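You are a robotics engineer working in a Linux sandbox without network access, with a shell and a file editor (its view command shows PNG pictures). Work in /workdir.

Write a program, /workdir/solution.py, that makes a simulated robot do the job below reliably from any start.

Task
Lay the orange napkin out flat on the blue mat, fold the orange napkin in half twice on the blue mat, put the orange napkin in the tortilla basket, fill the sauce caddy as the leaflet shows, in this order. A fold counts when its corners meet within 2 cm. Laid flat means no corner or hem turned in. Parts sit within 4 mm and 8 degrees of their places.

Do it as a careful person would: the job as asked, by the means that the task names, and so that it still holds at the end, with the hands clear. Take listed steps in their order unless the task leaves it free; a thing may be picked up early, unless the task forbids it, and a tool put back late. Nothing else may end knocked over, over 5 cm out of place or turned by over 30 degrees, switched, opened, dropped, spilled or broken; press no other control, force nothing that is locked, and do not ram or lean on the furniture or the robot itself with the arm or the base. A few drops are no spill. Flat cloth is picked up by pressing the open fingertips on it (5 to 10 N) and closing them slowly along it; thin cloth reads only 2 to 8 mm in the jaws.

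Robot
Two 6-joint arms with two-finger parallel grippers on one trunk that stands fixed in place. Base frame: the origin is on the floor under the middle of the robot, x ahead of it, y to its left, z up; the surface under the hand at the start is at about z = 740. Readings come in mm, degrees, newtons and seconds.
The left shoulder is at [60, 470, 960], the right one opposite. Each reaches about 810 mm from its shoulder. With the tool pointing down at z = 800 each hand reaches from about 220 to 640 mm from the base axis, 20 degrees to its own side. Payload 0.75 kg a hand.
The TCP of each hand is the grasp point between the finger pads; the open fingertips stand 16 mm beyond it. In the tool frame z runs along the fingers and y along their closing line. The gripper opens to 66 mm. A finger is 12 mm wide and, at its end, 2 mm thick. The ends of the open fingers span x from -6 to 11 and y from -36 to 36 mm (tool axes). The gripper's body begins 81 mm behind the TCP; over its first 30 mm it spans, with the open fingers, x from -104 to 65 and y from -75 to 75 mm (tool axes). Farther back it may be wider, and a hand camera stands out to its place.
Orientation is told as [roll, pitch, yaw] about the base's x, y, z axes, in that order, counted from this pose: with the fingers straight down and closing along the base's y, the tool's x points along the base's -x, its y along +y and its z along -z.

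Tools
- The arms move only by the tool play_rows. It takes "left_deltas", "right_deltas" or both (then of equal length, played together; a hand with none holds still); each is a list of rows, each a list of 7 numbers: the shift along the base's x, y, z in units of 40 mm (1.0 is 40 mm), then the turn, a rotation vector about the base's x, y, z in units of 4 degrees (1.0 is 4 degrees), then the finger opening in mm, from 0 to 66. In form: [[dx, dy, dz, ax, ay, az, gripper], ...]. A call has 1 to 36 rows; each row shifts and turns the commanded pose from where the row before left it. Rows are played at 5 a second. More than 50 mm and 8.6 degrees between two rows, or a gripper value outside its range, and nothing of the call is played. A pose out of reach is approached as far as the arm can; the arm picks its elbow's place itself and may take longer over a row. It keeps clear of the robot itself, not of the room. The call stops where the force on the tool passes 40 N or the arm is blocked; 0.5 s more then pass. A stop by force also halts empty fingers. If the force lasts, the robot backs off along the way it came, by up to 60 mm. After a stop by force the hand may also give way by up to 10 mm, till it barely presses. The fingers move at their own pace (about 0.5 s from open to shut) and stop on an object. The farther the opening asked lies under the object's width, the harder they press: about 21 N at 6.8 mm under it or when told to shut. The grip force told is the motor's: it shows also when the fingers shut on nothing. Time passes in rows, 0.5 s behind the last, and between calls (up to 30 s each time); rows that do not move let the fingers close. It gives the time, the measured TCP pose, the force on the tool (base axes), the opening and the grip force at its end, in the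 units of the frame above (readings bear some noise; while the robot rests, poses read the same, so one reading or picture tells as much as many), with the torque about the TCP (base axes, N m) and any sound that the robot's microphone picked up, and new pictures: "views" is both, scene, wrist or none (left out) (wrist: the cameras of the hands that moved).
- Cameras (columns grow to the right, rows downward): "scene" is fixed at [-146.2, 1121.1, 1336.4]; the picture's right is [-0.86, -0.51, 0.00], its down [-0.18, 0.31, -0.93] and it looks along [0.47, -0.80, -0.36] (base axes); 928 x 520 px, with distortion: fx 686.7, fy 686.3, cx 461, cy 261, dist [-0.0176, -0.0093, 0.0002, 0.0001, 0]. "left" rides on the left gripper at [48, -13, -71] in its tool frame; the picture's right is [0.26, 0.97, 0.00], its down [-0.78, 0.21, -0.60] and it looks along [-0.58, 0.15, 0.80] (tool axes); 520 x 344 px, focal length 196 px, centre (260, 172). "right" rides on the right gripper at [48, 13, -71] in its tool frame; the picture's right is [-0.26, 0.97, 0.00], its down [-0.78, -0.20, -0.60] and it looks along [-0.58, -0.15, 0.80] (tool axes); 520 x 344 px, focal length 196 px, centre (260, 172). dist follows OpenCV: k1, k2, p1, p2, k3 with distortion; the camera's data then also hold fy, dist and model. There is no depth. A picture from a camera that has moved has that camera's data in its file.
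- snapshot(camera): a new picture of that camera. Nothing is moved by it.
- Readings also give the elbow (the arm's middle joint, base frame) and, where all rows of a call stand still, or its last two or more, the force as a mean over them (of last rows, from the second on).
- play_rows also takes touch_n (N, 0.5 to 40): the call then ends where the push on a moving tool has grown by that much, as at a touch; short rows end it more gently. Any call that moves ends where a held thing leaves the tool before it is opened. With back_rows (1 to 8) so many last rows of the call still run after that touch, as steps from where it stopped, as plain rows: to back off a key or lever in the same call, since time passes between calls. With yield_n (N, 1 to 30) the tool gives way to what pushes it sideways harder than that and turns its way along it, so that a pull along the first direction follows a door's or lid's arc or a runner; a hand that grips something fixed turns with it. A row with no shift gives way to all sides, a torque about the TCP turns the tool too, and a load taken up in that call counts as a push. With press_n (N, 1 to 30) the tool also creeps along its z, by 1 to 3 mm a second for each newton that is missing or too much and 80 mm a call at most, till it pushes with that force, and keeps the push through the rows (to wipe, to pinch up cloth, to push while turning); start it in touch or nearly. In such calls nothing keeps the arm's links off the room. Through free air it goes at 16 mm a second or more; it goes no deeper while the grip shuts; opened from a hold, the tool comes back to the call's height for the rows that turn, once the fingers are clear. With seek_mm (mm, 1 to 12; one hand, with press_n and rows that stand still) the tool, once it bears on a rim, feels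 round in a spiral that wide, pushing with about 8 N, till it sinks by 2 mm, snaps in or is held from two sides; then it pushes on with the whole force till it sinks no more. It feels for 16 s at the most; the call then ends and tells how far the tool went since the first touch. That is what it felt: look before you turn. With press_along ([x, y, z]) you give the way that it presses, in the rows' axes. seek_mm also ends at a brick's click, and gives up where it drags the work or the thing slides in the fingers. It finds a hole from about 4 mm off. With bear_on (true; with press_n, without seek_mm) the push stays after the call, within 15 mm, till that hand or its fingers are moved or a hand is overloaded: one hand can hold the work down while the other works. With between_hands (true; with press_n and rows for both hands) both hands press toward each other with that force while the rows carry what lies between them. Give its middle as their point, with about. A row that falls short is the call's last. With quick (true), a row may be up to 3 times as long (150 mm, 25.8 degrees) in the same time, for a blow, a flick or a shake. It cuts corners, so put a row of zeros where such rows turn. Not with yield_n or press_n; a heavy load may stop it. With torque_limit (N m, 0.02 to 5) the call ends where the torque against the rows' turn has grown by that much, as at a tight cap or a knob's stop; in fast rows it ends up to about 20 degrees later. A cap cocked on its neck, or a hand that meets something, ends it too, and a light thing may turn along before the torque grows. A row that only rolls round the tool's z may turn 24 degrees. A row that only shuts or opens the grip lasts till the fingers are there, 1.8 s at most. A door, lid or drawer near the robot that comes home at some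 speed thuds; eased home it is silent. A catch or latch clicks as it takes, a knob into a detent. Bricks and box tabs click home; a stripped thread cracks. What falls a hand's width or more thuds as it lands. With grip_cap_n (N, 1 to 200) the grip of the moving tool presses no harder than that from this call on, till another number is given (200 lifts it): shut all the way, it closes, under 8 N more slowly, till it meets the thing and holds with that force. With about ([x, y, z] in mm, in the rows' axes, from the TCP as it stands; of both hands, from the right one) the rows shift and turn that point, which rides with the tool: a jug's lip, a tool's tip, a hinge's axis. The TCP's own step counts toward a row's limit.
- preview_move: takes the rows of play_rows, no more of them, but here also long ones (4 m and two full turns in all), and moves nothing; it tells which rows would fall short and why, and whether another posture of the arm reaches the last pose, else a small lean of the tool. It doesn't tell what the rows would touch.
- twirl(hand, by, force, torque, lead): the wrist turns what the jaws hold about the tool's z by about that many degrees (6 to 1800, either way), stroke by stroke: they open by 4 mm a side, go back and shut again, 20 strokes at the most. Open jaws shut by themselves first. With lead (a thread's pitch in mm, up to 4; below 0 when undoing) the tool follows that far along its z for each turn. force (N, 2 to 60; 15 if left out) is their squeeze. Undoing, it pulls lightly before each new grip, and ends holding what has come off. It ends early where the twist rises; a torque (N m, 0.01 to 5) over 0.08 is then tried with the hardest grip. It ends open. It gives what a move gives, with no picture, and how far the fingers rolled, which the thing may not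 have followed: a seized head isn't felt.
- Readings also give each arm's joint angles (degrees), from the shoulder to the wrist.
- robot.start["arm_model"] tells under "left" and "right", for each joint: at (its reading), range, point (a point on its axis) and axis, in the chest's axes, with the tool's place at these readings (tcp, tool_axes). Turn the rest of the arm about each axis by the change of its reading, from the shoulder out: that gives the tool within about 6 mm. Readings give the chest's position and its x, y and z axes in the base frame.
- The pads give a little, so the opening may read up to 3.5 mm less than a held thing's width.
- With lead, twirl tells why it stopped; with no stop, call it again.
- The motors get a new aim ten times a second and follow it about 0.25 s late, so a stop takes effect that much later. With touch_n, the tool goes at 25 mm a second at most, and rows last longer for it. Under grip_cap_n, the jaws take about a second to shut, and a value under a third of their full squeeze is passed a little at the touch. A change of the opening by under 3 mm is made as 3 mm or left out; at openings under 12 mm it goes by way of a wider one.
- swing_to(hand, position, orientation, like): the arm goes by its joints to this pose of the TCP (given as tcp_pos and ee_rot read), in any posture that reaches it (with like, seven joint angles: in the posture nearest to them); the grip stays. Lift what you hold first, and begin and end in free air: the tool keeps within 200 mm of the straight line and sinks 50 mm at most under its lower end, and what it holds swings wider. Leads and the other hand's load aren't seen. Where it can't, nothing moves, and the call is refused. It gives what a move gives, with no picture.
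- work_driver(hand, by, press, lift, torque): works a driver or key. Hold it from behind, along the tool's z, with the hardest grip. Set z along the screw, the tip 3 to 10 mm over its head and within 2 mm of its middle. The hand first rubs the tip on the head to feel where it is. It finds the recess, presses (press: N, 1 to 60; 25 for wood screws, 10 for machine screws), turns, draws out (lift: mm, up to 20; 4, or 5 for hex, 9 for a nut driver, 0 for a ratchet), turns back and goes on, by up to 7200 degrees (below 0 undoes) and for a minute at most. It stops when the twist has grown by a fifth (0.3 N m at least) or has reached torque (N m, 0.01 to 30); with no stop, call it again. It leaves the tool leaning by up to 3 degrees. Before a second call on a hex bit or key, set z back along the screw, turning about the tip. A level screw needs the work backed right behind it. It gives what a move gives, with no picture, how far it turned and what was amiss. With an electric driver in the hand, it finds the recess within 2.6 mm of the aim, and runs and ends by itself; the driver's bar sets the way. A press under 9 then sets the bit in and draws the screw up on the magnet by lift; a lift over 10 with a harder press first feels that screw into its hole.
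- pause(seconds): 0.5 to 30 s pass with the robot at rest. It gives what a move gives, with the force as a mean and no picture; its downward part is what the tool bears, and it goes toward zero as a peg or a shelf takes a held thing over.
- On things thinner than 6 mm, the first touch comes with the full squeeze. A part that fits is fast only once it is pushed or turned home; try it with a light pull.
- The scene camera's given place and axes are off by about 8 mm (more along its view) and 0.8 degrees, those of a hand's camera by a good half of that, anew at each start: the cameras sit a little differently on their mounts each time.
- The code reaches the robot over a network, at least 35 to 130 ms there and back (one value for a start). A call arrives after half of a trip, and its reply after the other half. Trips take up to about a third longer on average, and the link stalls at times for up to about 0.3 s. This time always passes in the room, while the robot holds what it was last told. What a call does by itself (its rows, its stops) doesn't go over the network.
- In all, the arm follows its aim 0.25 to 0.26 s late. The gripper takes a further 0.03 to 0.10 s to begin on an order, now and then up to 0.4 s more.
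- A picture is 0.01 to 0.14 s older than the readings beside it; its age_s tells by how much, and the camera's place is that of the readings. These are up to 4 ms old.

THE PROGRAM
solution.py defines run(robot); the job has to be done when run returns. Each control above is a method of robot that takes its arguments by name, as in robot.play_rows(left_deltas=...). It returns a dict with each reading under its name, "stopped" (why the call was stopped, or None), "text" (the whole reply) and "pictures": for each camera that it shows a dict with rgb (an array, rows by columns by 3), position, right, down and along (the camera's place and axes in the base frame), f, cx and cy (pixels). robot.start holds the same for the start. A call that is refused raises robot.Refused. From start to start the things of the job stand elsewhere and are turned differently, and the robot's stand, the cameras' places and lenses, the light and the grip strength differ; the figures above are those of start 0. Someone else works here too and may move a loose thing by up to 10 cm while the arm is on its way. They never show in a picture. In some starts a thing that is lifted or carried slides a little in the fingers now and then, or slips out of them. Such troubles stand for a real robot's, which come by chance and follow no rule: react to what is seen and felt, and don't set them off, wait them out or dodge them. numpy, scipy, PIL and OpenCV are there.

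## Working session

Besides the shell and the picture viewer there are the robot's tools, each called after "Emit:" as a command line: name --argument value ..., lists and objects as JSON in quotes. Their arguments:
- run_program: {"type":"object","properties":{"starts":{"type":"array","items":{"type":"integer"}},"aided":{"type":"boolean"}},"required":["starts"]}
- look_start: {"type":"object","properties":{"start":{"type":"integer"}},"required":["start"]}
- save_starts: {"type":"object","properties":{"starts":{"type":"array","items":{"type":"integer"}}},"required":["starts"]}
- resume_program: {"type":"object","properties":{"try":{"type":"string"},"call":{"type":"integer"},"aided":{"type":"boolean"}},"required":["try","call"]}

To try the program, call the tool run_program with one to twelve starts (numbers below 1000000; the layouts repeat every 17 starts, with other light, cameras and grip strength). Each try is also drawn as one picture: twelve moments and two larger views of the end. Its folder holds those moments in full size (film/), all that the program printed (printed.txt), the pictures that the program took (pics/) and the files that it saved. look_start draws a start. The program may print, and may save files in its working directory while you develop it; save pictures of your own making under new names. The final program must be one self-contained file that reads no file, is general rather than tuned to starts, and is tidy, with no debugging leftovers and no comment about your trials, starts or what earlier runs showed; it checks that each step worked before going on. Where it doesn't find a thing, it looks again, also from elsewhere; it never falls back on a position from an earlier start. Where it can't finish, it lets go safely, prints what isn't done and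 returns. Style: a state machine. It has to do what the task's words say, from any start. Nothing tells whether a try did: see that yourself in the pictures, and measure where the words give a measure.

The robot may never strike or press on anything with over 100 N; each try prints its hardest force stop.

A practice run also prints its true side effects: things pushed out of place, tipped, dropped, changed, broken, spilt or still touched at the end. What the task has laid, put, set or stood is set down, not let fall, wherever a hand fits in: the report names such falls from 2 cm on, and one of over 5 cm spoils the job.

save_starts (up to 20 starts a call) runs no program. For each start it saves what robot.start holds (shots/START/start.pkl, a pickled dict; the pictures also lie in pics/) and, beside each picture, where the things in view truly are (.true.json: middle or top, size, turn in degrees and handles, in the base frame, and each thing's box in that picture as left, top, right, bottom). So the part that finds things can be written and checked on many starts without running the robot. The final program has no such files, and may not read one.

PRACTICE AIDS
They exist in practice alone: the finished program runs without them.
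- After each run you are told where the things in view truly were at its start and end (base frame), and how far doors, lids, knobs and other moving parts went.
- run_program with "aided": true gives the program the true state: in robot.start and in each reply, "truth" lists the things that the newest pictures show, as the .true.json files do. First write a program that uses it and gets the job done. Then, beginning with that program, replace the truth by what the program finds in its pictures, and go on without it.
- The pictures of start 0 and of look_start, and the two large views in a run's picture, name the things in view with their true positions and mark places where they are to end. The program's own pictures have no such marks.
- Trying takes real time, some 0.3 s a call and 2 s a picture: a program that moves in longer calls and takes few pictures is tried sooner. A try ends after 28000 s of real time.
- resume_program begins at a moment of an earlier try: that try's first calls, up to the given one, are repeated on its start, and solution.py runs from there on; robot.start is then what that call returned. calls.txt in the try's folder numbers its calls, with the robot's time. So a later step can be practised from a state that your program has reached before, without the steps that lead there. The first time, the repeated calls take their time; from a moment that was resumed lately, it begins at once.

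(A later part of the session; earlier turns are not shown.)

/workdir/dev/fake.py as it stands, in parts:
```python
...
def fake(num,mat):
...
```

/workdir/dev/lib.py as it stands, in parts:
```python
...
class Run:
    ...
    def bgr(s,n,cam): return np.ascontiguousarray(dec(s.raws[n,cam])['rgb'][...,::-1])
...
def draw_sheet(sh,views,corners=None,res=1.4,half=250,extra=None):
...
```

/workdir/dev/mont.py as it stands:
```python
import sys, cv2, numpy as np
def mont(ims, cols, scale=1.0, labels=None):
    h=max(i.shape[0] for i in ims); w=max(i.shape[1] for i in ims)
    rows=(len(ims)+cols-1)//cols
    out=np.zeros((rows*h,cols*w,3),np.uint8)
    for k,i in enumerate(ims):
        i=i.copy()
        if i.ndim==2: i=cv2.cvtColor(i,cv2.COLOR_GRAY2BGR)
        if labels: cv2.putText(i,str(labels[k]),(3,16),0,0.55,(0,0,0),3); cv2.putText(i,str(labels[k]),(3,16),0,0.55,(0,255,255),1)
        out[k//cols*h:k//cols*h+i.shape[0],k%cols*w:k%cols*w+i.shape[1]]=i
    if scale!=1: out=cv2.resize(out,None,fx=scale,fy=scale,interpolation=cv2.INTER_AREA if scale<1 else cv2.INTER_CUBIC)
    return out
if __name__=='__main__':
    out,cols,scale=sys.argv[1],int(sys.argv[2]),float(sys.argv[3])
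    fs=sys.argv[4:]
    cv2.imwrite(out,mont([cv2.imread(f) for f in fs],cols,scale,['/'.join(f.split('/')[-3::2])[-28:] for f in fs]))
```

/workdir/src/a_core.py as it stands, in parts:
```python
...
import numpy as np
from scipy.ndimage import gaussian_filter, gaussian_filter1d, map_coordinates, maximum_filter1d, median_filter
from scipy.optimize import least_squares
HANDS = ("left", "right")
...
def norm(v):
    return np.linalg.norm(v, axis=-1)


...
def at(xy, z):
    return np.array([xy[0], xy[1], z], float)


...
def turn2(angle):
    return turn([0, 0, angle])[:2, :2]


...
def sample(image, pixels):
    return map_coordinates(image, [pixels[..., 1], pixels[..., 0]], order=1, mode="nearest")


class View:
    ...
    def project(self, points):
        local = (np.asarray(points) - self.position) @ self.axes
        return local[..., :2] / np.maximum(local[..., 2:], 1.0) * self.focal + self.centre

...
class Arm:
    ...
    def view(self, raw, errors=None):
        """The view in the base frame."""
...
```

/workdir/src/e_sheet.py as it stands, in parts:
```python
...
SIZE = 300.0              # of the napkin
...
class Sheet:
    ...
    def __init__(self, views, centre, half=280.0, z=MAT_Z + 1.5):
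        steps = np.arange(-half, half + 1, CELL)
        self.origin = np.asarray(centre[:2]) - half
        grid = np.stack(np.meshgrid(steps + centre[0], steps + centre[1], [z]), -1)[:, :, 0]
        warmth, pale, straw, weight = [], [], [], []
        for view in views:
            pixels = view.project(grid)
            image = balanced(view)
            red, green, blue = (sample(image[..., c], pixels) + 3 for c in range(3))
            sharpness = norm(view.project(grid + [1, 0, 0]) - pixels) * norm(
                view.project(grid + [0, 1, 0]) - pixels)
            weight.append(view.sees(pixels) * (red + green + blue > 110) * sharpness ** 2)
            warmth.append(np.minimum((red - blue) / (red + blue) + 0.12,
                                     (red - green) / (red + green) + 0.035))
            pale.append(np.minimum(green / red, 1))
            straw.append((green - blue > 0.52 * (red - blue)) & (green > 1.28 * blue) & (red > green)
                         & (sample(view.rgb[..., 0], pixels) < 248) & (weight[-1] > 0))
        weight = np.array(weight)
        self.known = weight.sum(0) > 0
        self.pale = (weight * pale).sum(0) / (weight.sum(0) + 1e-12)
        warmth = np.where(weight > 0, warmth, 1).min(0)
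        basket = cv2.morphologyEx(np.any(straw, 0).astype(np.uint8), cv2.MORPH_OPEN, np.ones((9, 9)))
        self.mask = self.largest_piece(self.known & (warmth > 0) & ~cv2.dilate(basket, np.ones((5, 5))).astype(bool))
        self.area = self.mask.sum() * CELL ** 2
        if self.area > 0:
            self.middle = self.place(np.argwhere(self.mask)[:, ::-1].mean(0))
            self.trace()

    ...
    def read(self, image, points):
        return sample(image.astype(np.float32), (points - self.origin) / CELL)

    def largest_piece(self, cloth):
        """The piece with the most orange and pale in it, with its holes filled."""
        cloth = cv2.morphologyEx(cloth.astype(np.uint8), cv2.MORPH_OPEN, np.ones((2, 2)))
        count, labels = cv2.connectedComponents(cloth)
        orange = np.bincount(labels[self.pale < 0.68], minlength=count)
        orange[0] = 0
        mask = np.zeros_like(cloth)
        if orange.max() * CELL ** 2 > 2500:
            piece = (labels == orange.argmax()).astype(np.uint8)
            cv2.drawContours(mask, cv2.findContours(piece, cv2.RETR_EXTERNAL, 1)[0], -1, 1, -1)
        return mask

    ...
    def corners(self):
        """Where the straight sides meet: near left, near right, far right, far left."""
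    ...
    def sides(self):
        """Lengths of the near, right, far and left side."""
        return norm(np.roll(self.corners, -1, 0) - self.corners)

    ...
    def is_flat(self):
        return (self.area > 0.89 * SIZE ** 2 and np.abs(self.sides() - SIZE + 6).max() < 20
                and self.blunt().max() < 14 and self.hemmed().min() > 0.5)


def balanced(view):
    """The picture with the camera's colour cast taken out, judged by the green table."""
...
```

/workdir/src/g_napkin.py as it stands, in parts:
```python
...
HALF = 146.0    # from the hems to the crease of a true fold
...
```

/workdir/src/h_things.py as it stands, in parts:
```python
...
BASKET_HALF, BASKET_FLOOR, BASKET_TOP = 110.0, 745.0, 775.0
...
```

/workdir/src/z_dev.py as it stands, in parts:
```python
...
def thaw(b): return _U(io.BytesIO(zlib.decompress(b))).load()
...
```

```bash
cd /workdir; cat dev/t32.py; cat dev/lib.py | head -70; cat dev/fake.py; grep -n "BASKET" src/*.py
```

```text
exec(open('/workdir/dev/fake.py').read())
def jobat(r,n):
    k=[k for m,k in r.marks if k['name']=='state' and m<=n][-1]; return thaw(k['_job'])
for s,ns in((25,(76,94,110)),(27,(75,129,172))):
    r=Run(f'026_start{s}')
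    for n in ns:
        job=jobat(r,n-3); sh=sheet_at(r,n); sp=job.spreader; pair,hem=sp.pairs(sh)[0]
        print(s,n,sh.outline[list(pair)].round().tolist(),hem,sh.bend[list(pair)].round(),end=' ')
        for g,sw,pen in sp.grabs_for(sh,pair,hem):
            st=job.hands.plan(g); print('E' if g['left'].by_edge else 'N',round(sw),st and [round(x[0],1) for x in st.values()],end=' ')
        print()

I=[]
for s in(20,21,22):
    r=Run(f'026_start{s}'); n=r.at('inbasket')[0]; b=jobat(r,n).basket; v=r.view(n,'left'); sh=Sheet([v],b,half=180,z=BASKET_FLOOR+4)
    I.append(draw_sheet(sh,[v],r.corners[n],res=0.7,half=140))
cv2.imwrite('/workdir/tmp/a.png',np.hstack(I))
import glob, pickle, json, sys, os
for _f in sorted(glob.glob('/workdir/src/[a-y]_*.py')): exec(compile(open(_f).read(),_f,'exec'))
sys.path.insert(0,'/workdir/dev')
from mont import mont
np.set_printoptions(precision=1,suppress=True,linewidth=200)
def start_of(s): return pickle.load(open(f'/workdir/shots/{s}/start.pkl','rb'))
def truth(s):
    T={}
    for c in ['scene','left','right']:
        for t in json.load(open(f'/workdir/shots/{s%17}/pics/000_{c}.true.json'))['things']:
            T[t['name']+('T' if 'top' in t else '')]=t
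    return T
def read_log(d):
    f=open(glob.glob(f'/workdir/runs/{d}')[0]+'/log.pkl','rb'); L=[]
    while True:
        try: L.append(pickle.load(f))
        except Exception: return L
def dec(p): return dict(p,rgb=np.ascontiguousarray(cv2.imdecode(np.frombuffer(p['rgb'],np.uint8),1)[...,::-1]))
class Run:
    "replays a log: views[(call,cam)], marks"
    def __init__(s,d):
        s.dir=glob.glob(f'/workdir/runs/{d}')[0]; s.L=read_log(d); s.num=int(s.dir.split('start')[1].split('_')[0]); s.marks=[(n,k) for n,name,k,r in s.L if name=='mark']
        cal=[k for n,k in s.marks if '_arms' in k]
        st=s.L[0][3]
        if 'arm_model' not in st: st=start_of(s.num%17)
        s.arms={h:Arm(h,st) for h in HANDS}
        if cal:
            for h in HANDS: s.arms[h].errors=cal[-1]['_arms'][h]
            s.mat=cal[-1]['mat']
        s.raws={}; s.corners={}; s.replies={}; s.poses={}; c=None
        for n,name,k,r in s.L:
            if name=='mark': continue
            s.replies[n]=r
            if 'left_tcp_pos' in r:
                for a in s.arms.values(): a.note(r)
            s.poses[n]={h:a.pose() for h,a in s.arms.items()}
            for t in r.get('truth') or []:
                if 'napkin' in t['name']: c=np.array(t['own_corners'])
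            s.corners[n]=c
            for cam,p in r['pictures'].items(): s.raws[n,cam]=s.arms[cam].raw(p) if cam in HANDS else p
    def view(s,n,cam):
        p=dec(s.raws[n,cam])
        return s.arms[cam].view(p) if cam in HANDS else View(p,np.c_[p['right'],p['down'],p['along']],p['position'])
    def bgr(s,n,cam): return np.ascontiguousarray(dec(s.raws[n,cam])['rgb'][...,::-1])
    def at(s,name): return [n for n,k in s.marks if k['name']==name]
def topview(v,x0=200,x1=720,y0=-320,y1=280,res=1.5,z=744):
    X,Y=np.meshgrid(np.arange(x1,x0,-res),np.arange(y1,y0,-res),indexing='ij')
    px=v.project(np.stack([X,Y,np.full_like(X,z)],-1)).astype(np.float32)
    im=cv2.remap(np.ascontiguousarray(v.rgb[...,::-1]),px[...,0],px[...,1],cv2.INTER_LINEAR)
    return im,(lambda p:(int(round((y1-p[1])/res)),int(round((x1-p[0])/res))))
def draw_sheet(sh,views,corners=None,res=1.4,half=250,extra=None):
    c=sh.origin+ (sh.mask.shape[0]-1)*CELL/2
    acc=0;W=0
    X,Y=np.meshgrid(np.arange(c[0]+half,c[0]-half,-res),np.arange(c[1]+half,c[1]-half,-res),indexing='ij'); G=np.stack([X,Y,X*0+743.5],-1)
    for v in views:
        px=v.project(G); w=v.sees(px)*(norm(v.project(G+[1,0,0])-px)*norm(v.project(G+[0,1,0])-px))**4; px=px.astype(np.float32)
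        acc=acc+w[...,None]*cv2.remap(np.ascontiguousarray(v.rgb[...,::-1]),px[...,0],px[...,1],cv2.INTER_LINEAR); W=W+w
    im=(acc/(W[...,None]+1e-15)).astype(np.uint8); f=lambda p:(int(round((c[1]+half-p[1])/res)),int(round((c[0]+half-p[0])/res)))
    if sh.area:
        for p,h in zip(sh.outline,sh.hem): cv2.circle(im,f(p),1 if h else 0,(0,255,0) if h else (0,0,0),-1)
        for i in sh.tips: cv2.circle(im,f(sh.outline[i]),2,(255,255,0),-1)
    if corners is not None:
        for p in corners: cv2.circle(im,f(p),4,(0,0,255),1)
    for p in (extra if extra is not None else []): cv2.drawMarker(im,f(p),(255,0,255),cv2.MARKER_CROSS,12,2)
    return im
"a kinematic stand-in that only checks that the code runs"
exec(open('/workdir/dev/lib.py').read())
exec(open('/workdir/src/z_dev.py').read())
from scipy.spatial.transform import Rotation as Rot
class Fake:
    class Refused(Exception): pass
    def __init__(s,st):
        s.start=st; s.r={k:v for k,v in st.items() if k!='pictures'}; s.a={h:Arm(h,st) for h in HANDS}; s.t=0; s.pics=st['pictures']; s.least=1.5
    def play_rows(s,**k):
        n=0
        for h in HANDS:
            if h+'_deltas' not in k: continue
            a=s.a[h]; R,p,q=a.read_axes,a.read_tcp,a.joints; rows=k[h+'_deltas']; assert 1<=len(rows)<=36 and n in(0,len(rows)); n=len(rows)
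            for row in rows:
                f=3 if k.get('quick') else 1
                assert norm(row[:3])*40<=50*f and norm(row[3:6])*4<=8.6*f and 0<=row[6]<=66,row
                p=p+40*np.array(row[:3]); R=turn(4*np.array(row[3:6]))@R; q=a.solve(R,p,q)
                if norm(a.forward(q)[1]-p)>3 or (q<a.limits[:,0]).any() or (q>a.limits[:,1]).any(): REC.say('   unreachable',h,p,q)
            J=np.zeros(7); J[Arm.JOINTS]=q
            s.r.update({h+'_tcp_pos':p,h+'_ee_rot':Rot.from_matrix(R@np.diag([-1.,1,-1])).as_euler('xyz',degrees=True),h+'_joint angles':J,h+'_gripper_width':max(row[6],s.least),h+'_finger_force':21}); a.note(s.r)
        s.t+=n*.2+.5; return dict(s.r,t=round(s.t,1),stopped=None,text='',pictures={})
    def snapshot(s,camera): return dict(pictures={camera:dict(s.pics[camera],rgb=s.pics[camera]['rgb'])},text='')
Arm.needed_lead=lambda s,j: np.zeros(6)
def fake(num,mat):
    os.makedirs('/workdir/tmp/x_start0',exist_ok=True); os.chdir('/workdir/tmp/x_start0')
    robot=Rec(Fake(start_of(num%17))); job=Job(robot); job.hands=Hands(job.rig,Room(job.rig.arms,mat)); job.spreader,job.filler=Spreader(job.hands),Filler(job.hands)
    T=truth(num)
    for k,t in T.items():
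        if 'bottle' in k or 'shaker' in k: job.hands.room.posts[k]=[[*t['centre'][:2],18,t['foot_top_z'][1]]]
    b=T['tortilla basket']; job.basket=np.array([*b['centre'][:2],wrap(b['yaw'],90)]); job.hands.room.posts['basket']=basket_posts(job.basket)
    job.hands.room.leaflet=(mat[:2]+[200,-300],along(90))
    globals()['JOB']=job; job.st='x'
    return job
def sheet_at(r,n,**k):
    V=[r.view(*x) for x in r.raws if n-1<=x[0]<=n and x[1] in HANDS]; return Sheet(V,r.mat,half=300)
src/g_napkin.py:347:            and np.abs((sheet.corners - basket[:2]) @ turn2(basket[2])).max() < BASKET_HALF)
src/h_things.py:279:BASKET_HALF, BASKET_FLOOR, BASKET_TOP = 110.0, 745.0, 775.0
src/h_things.py:307:    grid = plane((130, 90), (800, 620), BASKET_TOP)[::2, ::2]
src/h_things.py:319:        beyond = np.abs(np.dstack(np.meshgrid(steps, steps)) @ turn2(angle)).max(-1) - BASKET_HALF
src/h_things.py:330:    rim = [(BASKET_HALF - 5) * np.array(point) for step in steps
src/h_things.py:332:    return [[x, y, 6, BASKET_TOP] for x, y in placed(basket, rim)]
src/m_job.py:166:        napkin = Sheet([self.hands.look_at(self.basket[:2], back=0)], self.basket, half=180, z=BASKET_FLOOR + 4)
```

```bash
cd /workdir; cat > dev/t33.py <<'E'
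exec(open('/workdir/dev/fake.py').read())
def jobat(r,n):
    k=[k for m,k in r.marks if k['name']=='state' and m<=n][-1]; return thaw(k['_job'])
I=[];J=[]
for s in(20,21,22):
    r=Run(f'026_start{s}'); n=r.at('inbasket')[0]; b=jobat(r,n).basket; v=r.view(n,'left')
    I.append(cv2.resize(r.bgr(n,'left')[20:280,130:390],None,fx=1.6,fy=1.6,interpolation=cv2.INTER_CUBIC))
    st=np.arange(-130,130,0.625); g=np.dstack(np.meshgrid(-st,-st,indexing='ij'))@turn2(b[2]).T+b[:2]; G=np.dstack([g,g[...,:1]*0+749]); px=v.project(G).astype(np.float32)
    im=cv2.remap(balanced(v),px[...,0],px[...,1],cv2.INTER_LINEAR)+3; R,Gr,B=np.moveaxis(im,-1,0)
    h=(Gr-B)/np.maximum(R-B,8); J.append(np.dstack([np.clip(B/R*300,0,255),np.clip(Gr/R*255,0,255),np.clip(h*255,0,255)]).astype(np.uint8))
    print(s,b.round(),v.position.round())
    for name,sl in(('row',np.s_[208,10:110:8]),('row2',np.s_[208,306:406:8])): print(im[sl].astype(int).tolist())
cv2.imwrite('/workdir/tmp/a.png',np.vstack([np.hstack(I),np.hstack(J)]))
E
python3 dev/t33.py
```

```text
20 [386. 370.   9.] [ 349.  368. 1082.]
[[73, 88, 66], [144, 125, 93], [122, 98, 72], [102, 84, 65], [112, 92, 62], [119, 94, 64], [115, 92, 60], [112, 87, 57], [112, 88, 58], [102, 81, 52], [97, 76, 50], [166, 119, 86], [194, 136, 98]]
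[[207, 116, 58], [209, 126, 77], [214, 156, 121], [206, 151, 117], [206, 153, 123], [157, 103, 64], [131, 101, 64], [101, 77, 49], [79, 61, 38], [85, 65, 46], [114, 88, 60], [186, 161, 117], [142, 155, 125]]
21 [390. 338.   6.] [ 360.  339. 1077.]
[[68, 83, 64], [67, 77, 59], [169, 140, 97], [118, 93, 64], [103, 82, 61], [94, 75, 48], [86, 69, 45], [78, 63, 43], [212, 172, 144], [182, 141, 111], [190, 146, 116], [184, 143, 114], [182, 141, 112]]
[[212, 112, 49], [189, 97, 41], [175, 95, 45], [155, 122, 82], [172, 142, 96], [156, 125, 81], [162, 133, 90], [161, 131, 88], [118, 92, 60], [94, 74, 46], [113, 89, 61], [150, 119, 76], [199, 187, 148]]
22 [378. 342.  12.] [ 345.  336. 1076.]
[[74, 90, 70], [68, 75, 53], [119, 95, 61], [97, 80, 62], [84, 69, 50], [94, 76, 50], [115, 92, 65], [113, 91, 60], [110, 88, 54], [107, 84, 54], [93, 73, 44], [88, 70, 45], [155, 106, 79]]
[[202, 111, 45], [210, 117, 47], [211, 125, 54], [204, 118, 57], [176, 92, 39], [125, 91, 52], [134, 107, 71], [141, 114, 76], [111, 90, 67], [61, 52, 39], [64, 56, 48], [61, 57, 50], [61, 59, 53]]
```

View /workdir/tmp/a.png

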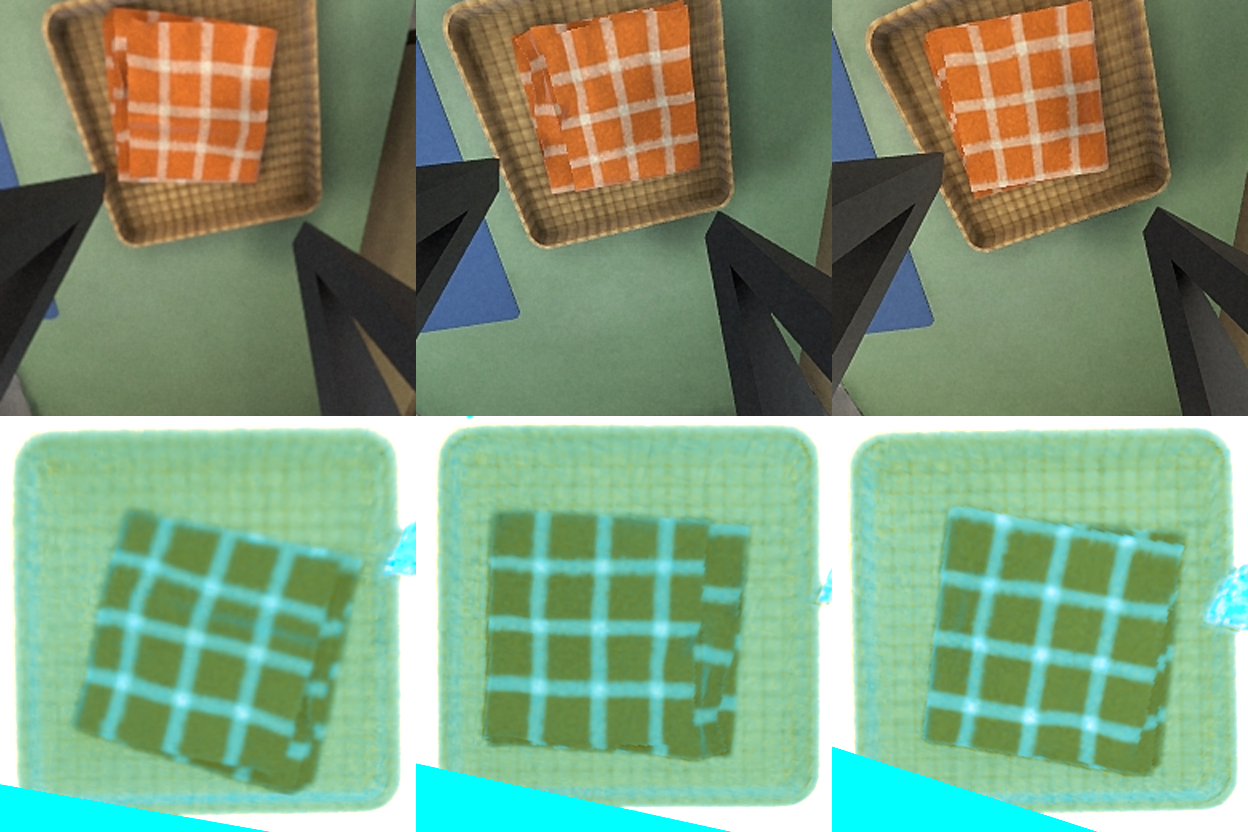

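```bash
cd /workdir; cp src/e_sheet.py tmp/e_old.py; python3 - <<'E'
import re
p='src/e_sheet.py'; s=open(p).read()
s=s.replace('''            straw.append((green - blue > 0.52 * (red - blue)) & (green > 1.28 * blue) & (red > green)
                         & (sample(view.rgb[..., 0], pixels) < 248) & (weight[-1] > 0))
''','''            straw.append((green - blue > 0.49 * (red - blue)) & (green > 1.15 * blue) & (red > green)
                         & (sample(view.rgb[..., 0], pixels) < 248) & (weight[-1] > 0))
''')
s=s.replace('''        basket = cv2.morphologyEx(np.any(straw, 0).astype(np.uint8), cv2.MORPH_OPEN, np.ones((9, 9)))
        self.mask = self.largest_piece(self.known & (warmth > 0) & ~cv2.dilate(basket, np.ones((5, 5))).astype(bool))
''','''        straw = cv2.medianBlur(np.any(straw, 0).astype(np.uint8), 3)
        basket = cv2.dilate(cv2.erode(straw, np.ones((7, 7))), np.ones((19, 19))) & straw
        self.mask = self.largest_piece(self.known & (warmth > 0) & (basket == 0))
''')
s=s.replace('''        """The piece with the most orange and pale in it, with its holes filled."""
        cloth = cv2.morphologyEx(cloth.astype(np.uint8), cv2.MORPH_OPEN, np.ones((2, 2)))
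        count, labels = cv2.connectedComponents(cloth)
        orange = np.bincount(labels[self.pale < 0.68], minlength=count)
''','''        """The piece with the most orange in it, with its holes filled."""
        orange = cloth & (self.pale > 0.3) & (self.pale < 0.68)
        cloth = cloth & (maximum_filter(orange, 15))
        cloth = cv2.morphologyEx(cloth.astype(np.uint8), cv2.MORPH_OPEN, np.ones((3, 3)))
        count, labels = cv2.connectedComponents(cloth)
        orange = np.bincount(labels[orange], minlength=count)
''')
open(p,'w').write(s)
p='src/a_core.py'; s=open(p).read()
s=s.replace('from scipy.ndimage import gaussian_filter, gaussian_filter1d, map_coordinates, maximum_filter1d, median_filter','from scipy.ndimage import (gaussian_filter, gaussian_filter1d, map_coordinates, maximum_filter,\n                           maximum_filter1d, median_filter)')
open(p,'w').write(s)
E
cat > dev/t34.py <<'E'
exec(open('/workdir/dev/fake.py').read())
New=Sheet; exec(open('/workdir/tmp/e_old.py').read()); Old=Sheet; Sheet=New
def jobat(r,n):
    k=[k for m,k in r.marks if k['name']=='state' and m<=n][-1]; return thaw(k['_job'])
I=[];D=[];F=[]
for s in range(20,32):
    r=Run(f'026_start{s}')
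    for n in r.at('inbasket'):
        b=jobat(r,n).basket; v=r.view(n,'left'); sh=New([v],b,half=180,z=BASKET_FLOOR+4); I.append(draw_sheet(sh,[v],r.corners[n],res=0.7,half=140)); print(s,sh.area/HALF**2,sh.sides())
    for n in r.at('look'):
        V=[r.view(*x) for x in r.raws if n-1<=x[0]<=n and x[1] in HANDS]; a,b=Old(V,r.mat,half=300),New(V,r.mat,half=300)
        d=(b.area-a.area)/900
        if abs(d)>1.2 or (a.area and b.area and a.is_flat()!=b.is_flat()): print(s,n,round(a.area/900),round(b.area/900),end=' | ')
        D.append(d)
        if a.area>40000 and b.area: F.append((b.corners-a.corners).ravel())
print(np.percentile(D,[5,50,95])); print(np.median(F,0))
cv2.imwrite('/workdir/tmp/a.png',np.hstack(I))
E
python3 dev/t34.py
```

```text
20 1.1231000187652467 [156.2 167.  154.9 145.9]
21 1.1199099268155377 [157.  148.7 161.2 148.4]
22 1.0534809532745355 [149.2 151.8 148.6 146.1]
22 86 34 16 | 22 163 51 49 | 25 94 81 79 | 26 121 28 25 | 26 134 30 29 | 27 129 102 79 | 28 103 34 32 | 29 31 14 0 | 31 148 77 56 | [-1.5 -0.   0. ]
[-2. -2. -2. -2. -2. -2. -2. -2.]
```

View /workdir/tmp/a.png

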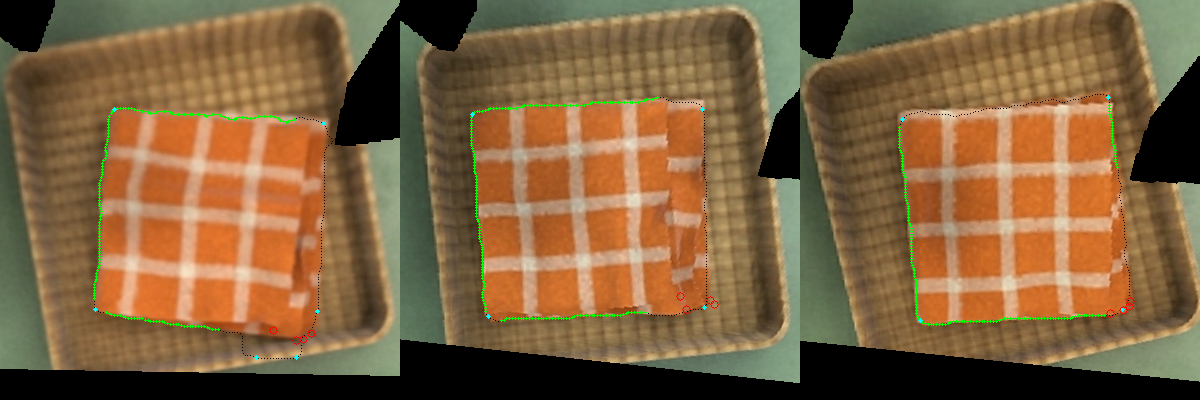

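```bash
cd /workdir; python3 - <<'E'
p='src/e_sheet.py'; s=open(p).read()
s=s.replace("warmth, pale, straw, weight = [], [], [], []","warmth, pale, glow, straw, weight = [], [], [], [], []")
s=s.replace("""            pale.append(np.minimum(green / red, 1))
""","""            pale.append(np.minimum(green / red, 1))
            glow.append(red)
""")
s=s.replace("""        self.pale = (weight * pale).sum(0) / (weight.sum(0) + 1e-12)
""","""        self.pale, glow = (weight * [pale, glow]).sum(1) / (weight.sum(0) + 1e-12)
""")
s=s.replace("self.largest_piece(self.known & (warmth > 0) & (basket == 0))","self.largest_piece(self.known & (warmth > 0) & (basket == 0), glow)")
s=s.replace("def largest_piece(self, cloth):","def largest_piece(self, cloth, glow):")
s=s.replace('''        cloth = cloth & (maximum_filter(orange, 15))
''','''        # Pale stripes lie near the orange and are about as bright.
        cloth = orange | (cloth & maximum_filter(orange, 15) & (glow > 0.58 * maximum_filter(glow * orange, 15)))
''')
open(p,'w').write(s)
E
cat >> dev/t34.py <<'E'
E=[]
for s in range(20,32):
    r=Run(f'026_start{s}')
    for n in r.at('look'):
        V=[r.view(*x) for x in r.raws if n-1<=x[0]<=n and x[1] in HANDS]; b=New(V,r.mat,half=300)
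        if b.area>0.9*SIZE**2:
            c=r.corners[n]; i=norm(b.corners[:,None]-c[:,:2]).argmin(1); e=b.corners-c[i,:2]; e[c[i,2]>748]=np.nan; E.append(e)
print(np.nanmedian(E,0).tolist(),len(E))
E
python3 dev/t34.py
```

```text
20 1.081816475886658 [154.5 152.4 153.3 145.9]
20 51 29 27 | 20 70 36 35 | 20 87 39 38 | 20 112 46 44 | 20 125 72 71 | 20 142 95 94 | 20 154 51 49 | 20 165 50 49 | 21 1.11146556577219 [156.6 147.8 160.5 148.1]
21 48 34 33 | 21 63 71 70 | 21 81 30 29 | 21 118 96 94 | 22 1.0512291236629763 [148.7 151.6 148.2 146.1]
22 67 32 31 | 22 86 34 14 | 22 118 78 77 | 22 131 77 76 | 22 148 96 94 | 22 163 51 48 | 22 174 50 48 | 22 183 50 49 | 22 196 50 49 | 22 220 49 47 | 23 62 35 33 | 23 100 44 43 | 23 111 31 29 | 23 125 79 78 | 23 139 64 63 | 23 153 80 78 | 25 47 27 26 | 25 76 82 80 | 25 94 81 78 | 25 110 81 79 | 25 124 86 85 | 25 133 86 85 | 25 162 52 51 | 26 77 53 52 | 26 92 54 53 | 26 121 28 25 | 26 134 30 28 | 26 154 75 74 | 27 61 43 42 | 27 75 74 73 | 27 115 84 83 | 27 129 102 78 | 27 144 85 84 | 27 157 86 84 | 27 172 86 85 | 28 48 30 29 | 28 62 37 35 | 28 77 54 52 | 28 92 54 51 | 28 103 34 31 | 29 31 14 0 | 30 48 30 29 | 30 62 46 45 | 30 76 69 67 | 30 97 89 87 | 30 111 79 78 | 30 128 84 82 | 31 63 36 35 | 31 82 91 89 | 31 96 100 98 | 31 106 97 95 | 31 122 52 50 | 31 133 50 49 | 31 148 77 53 | [-2.9 -1.2  0. ]
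[-1.  -3.5 -0.7 -0.6 -2.6 -0.5 -3.  -3.3]
[[-5.672715267476633, 1.1131909379695628], [-7.67289352840919, 0.9398618081761043], [5.906340491672552, 0.07933992836720449], [2.9466820799930247, 2.982470712866885]] 8
```

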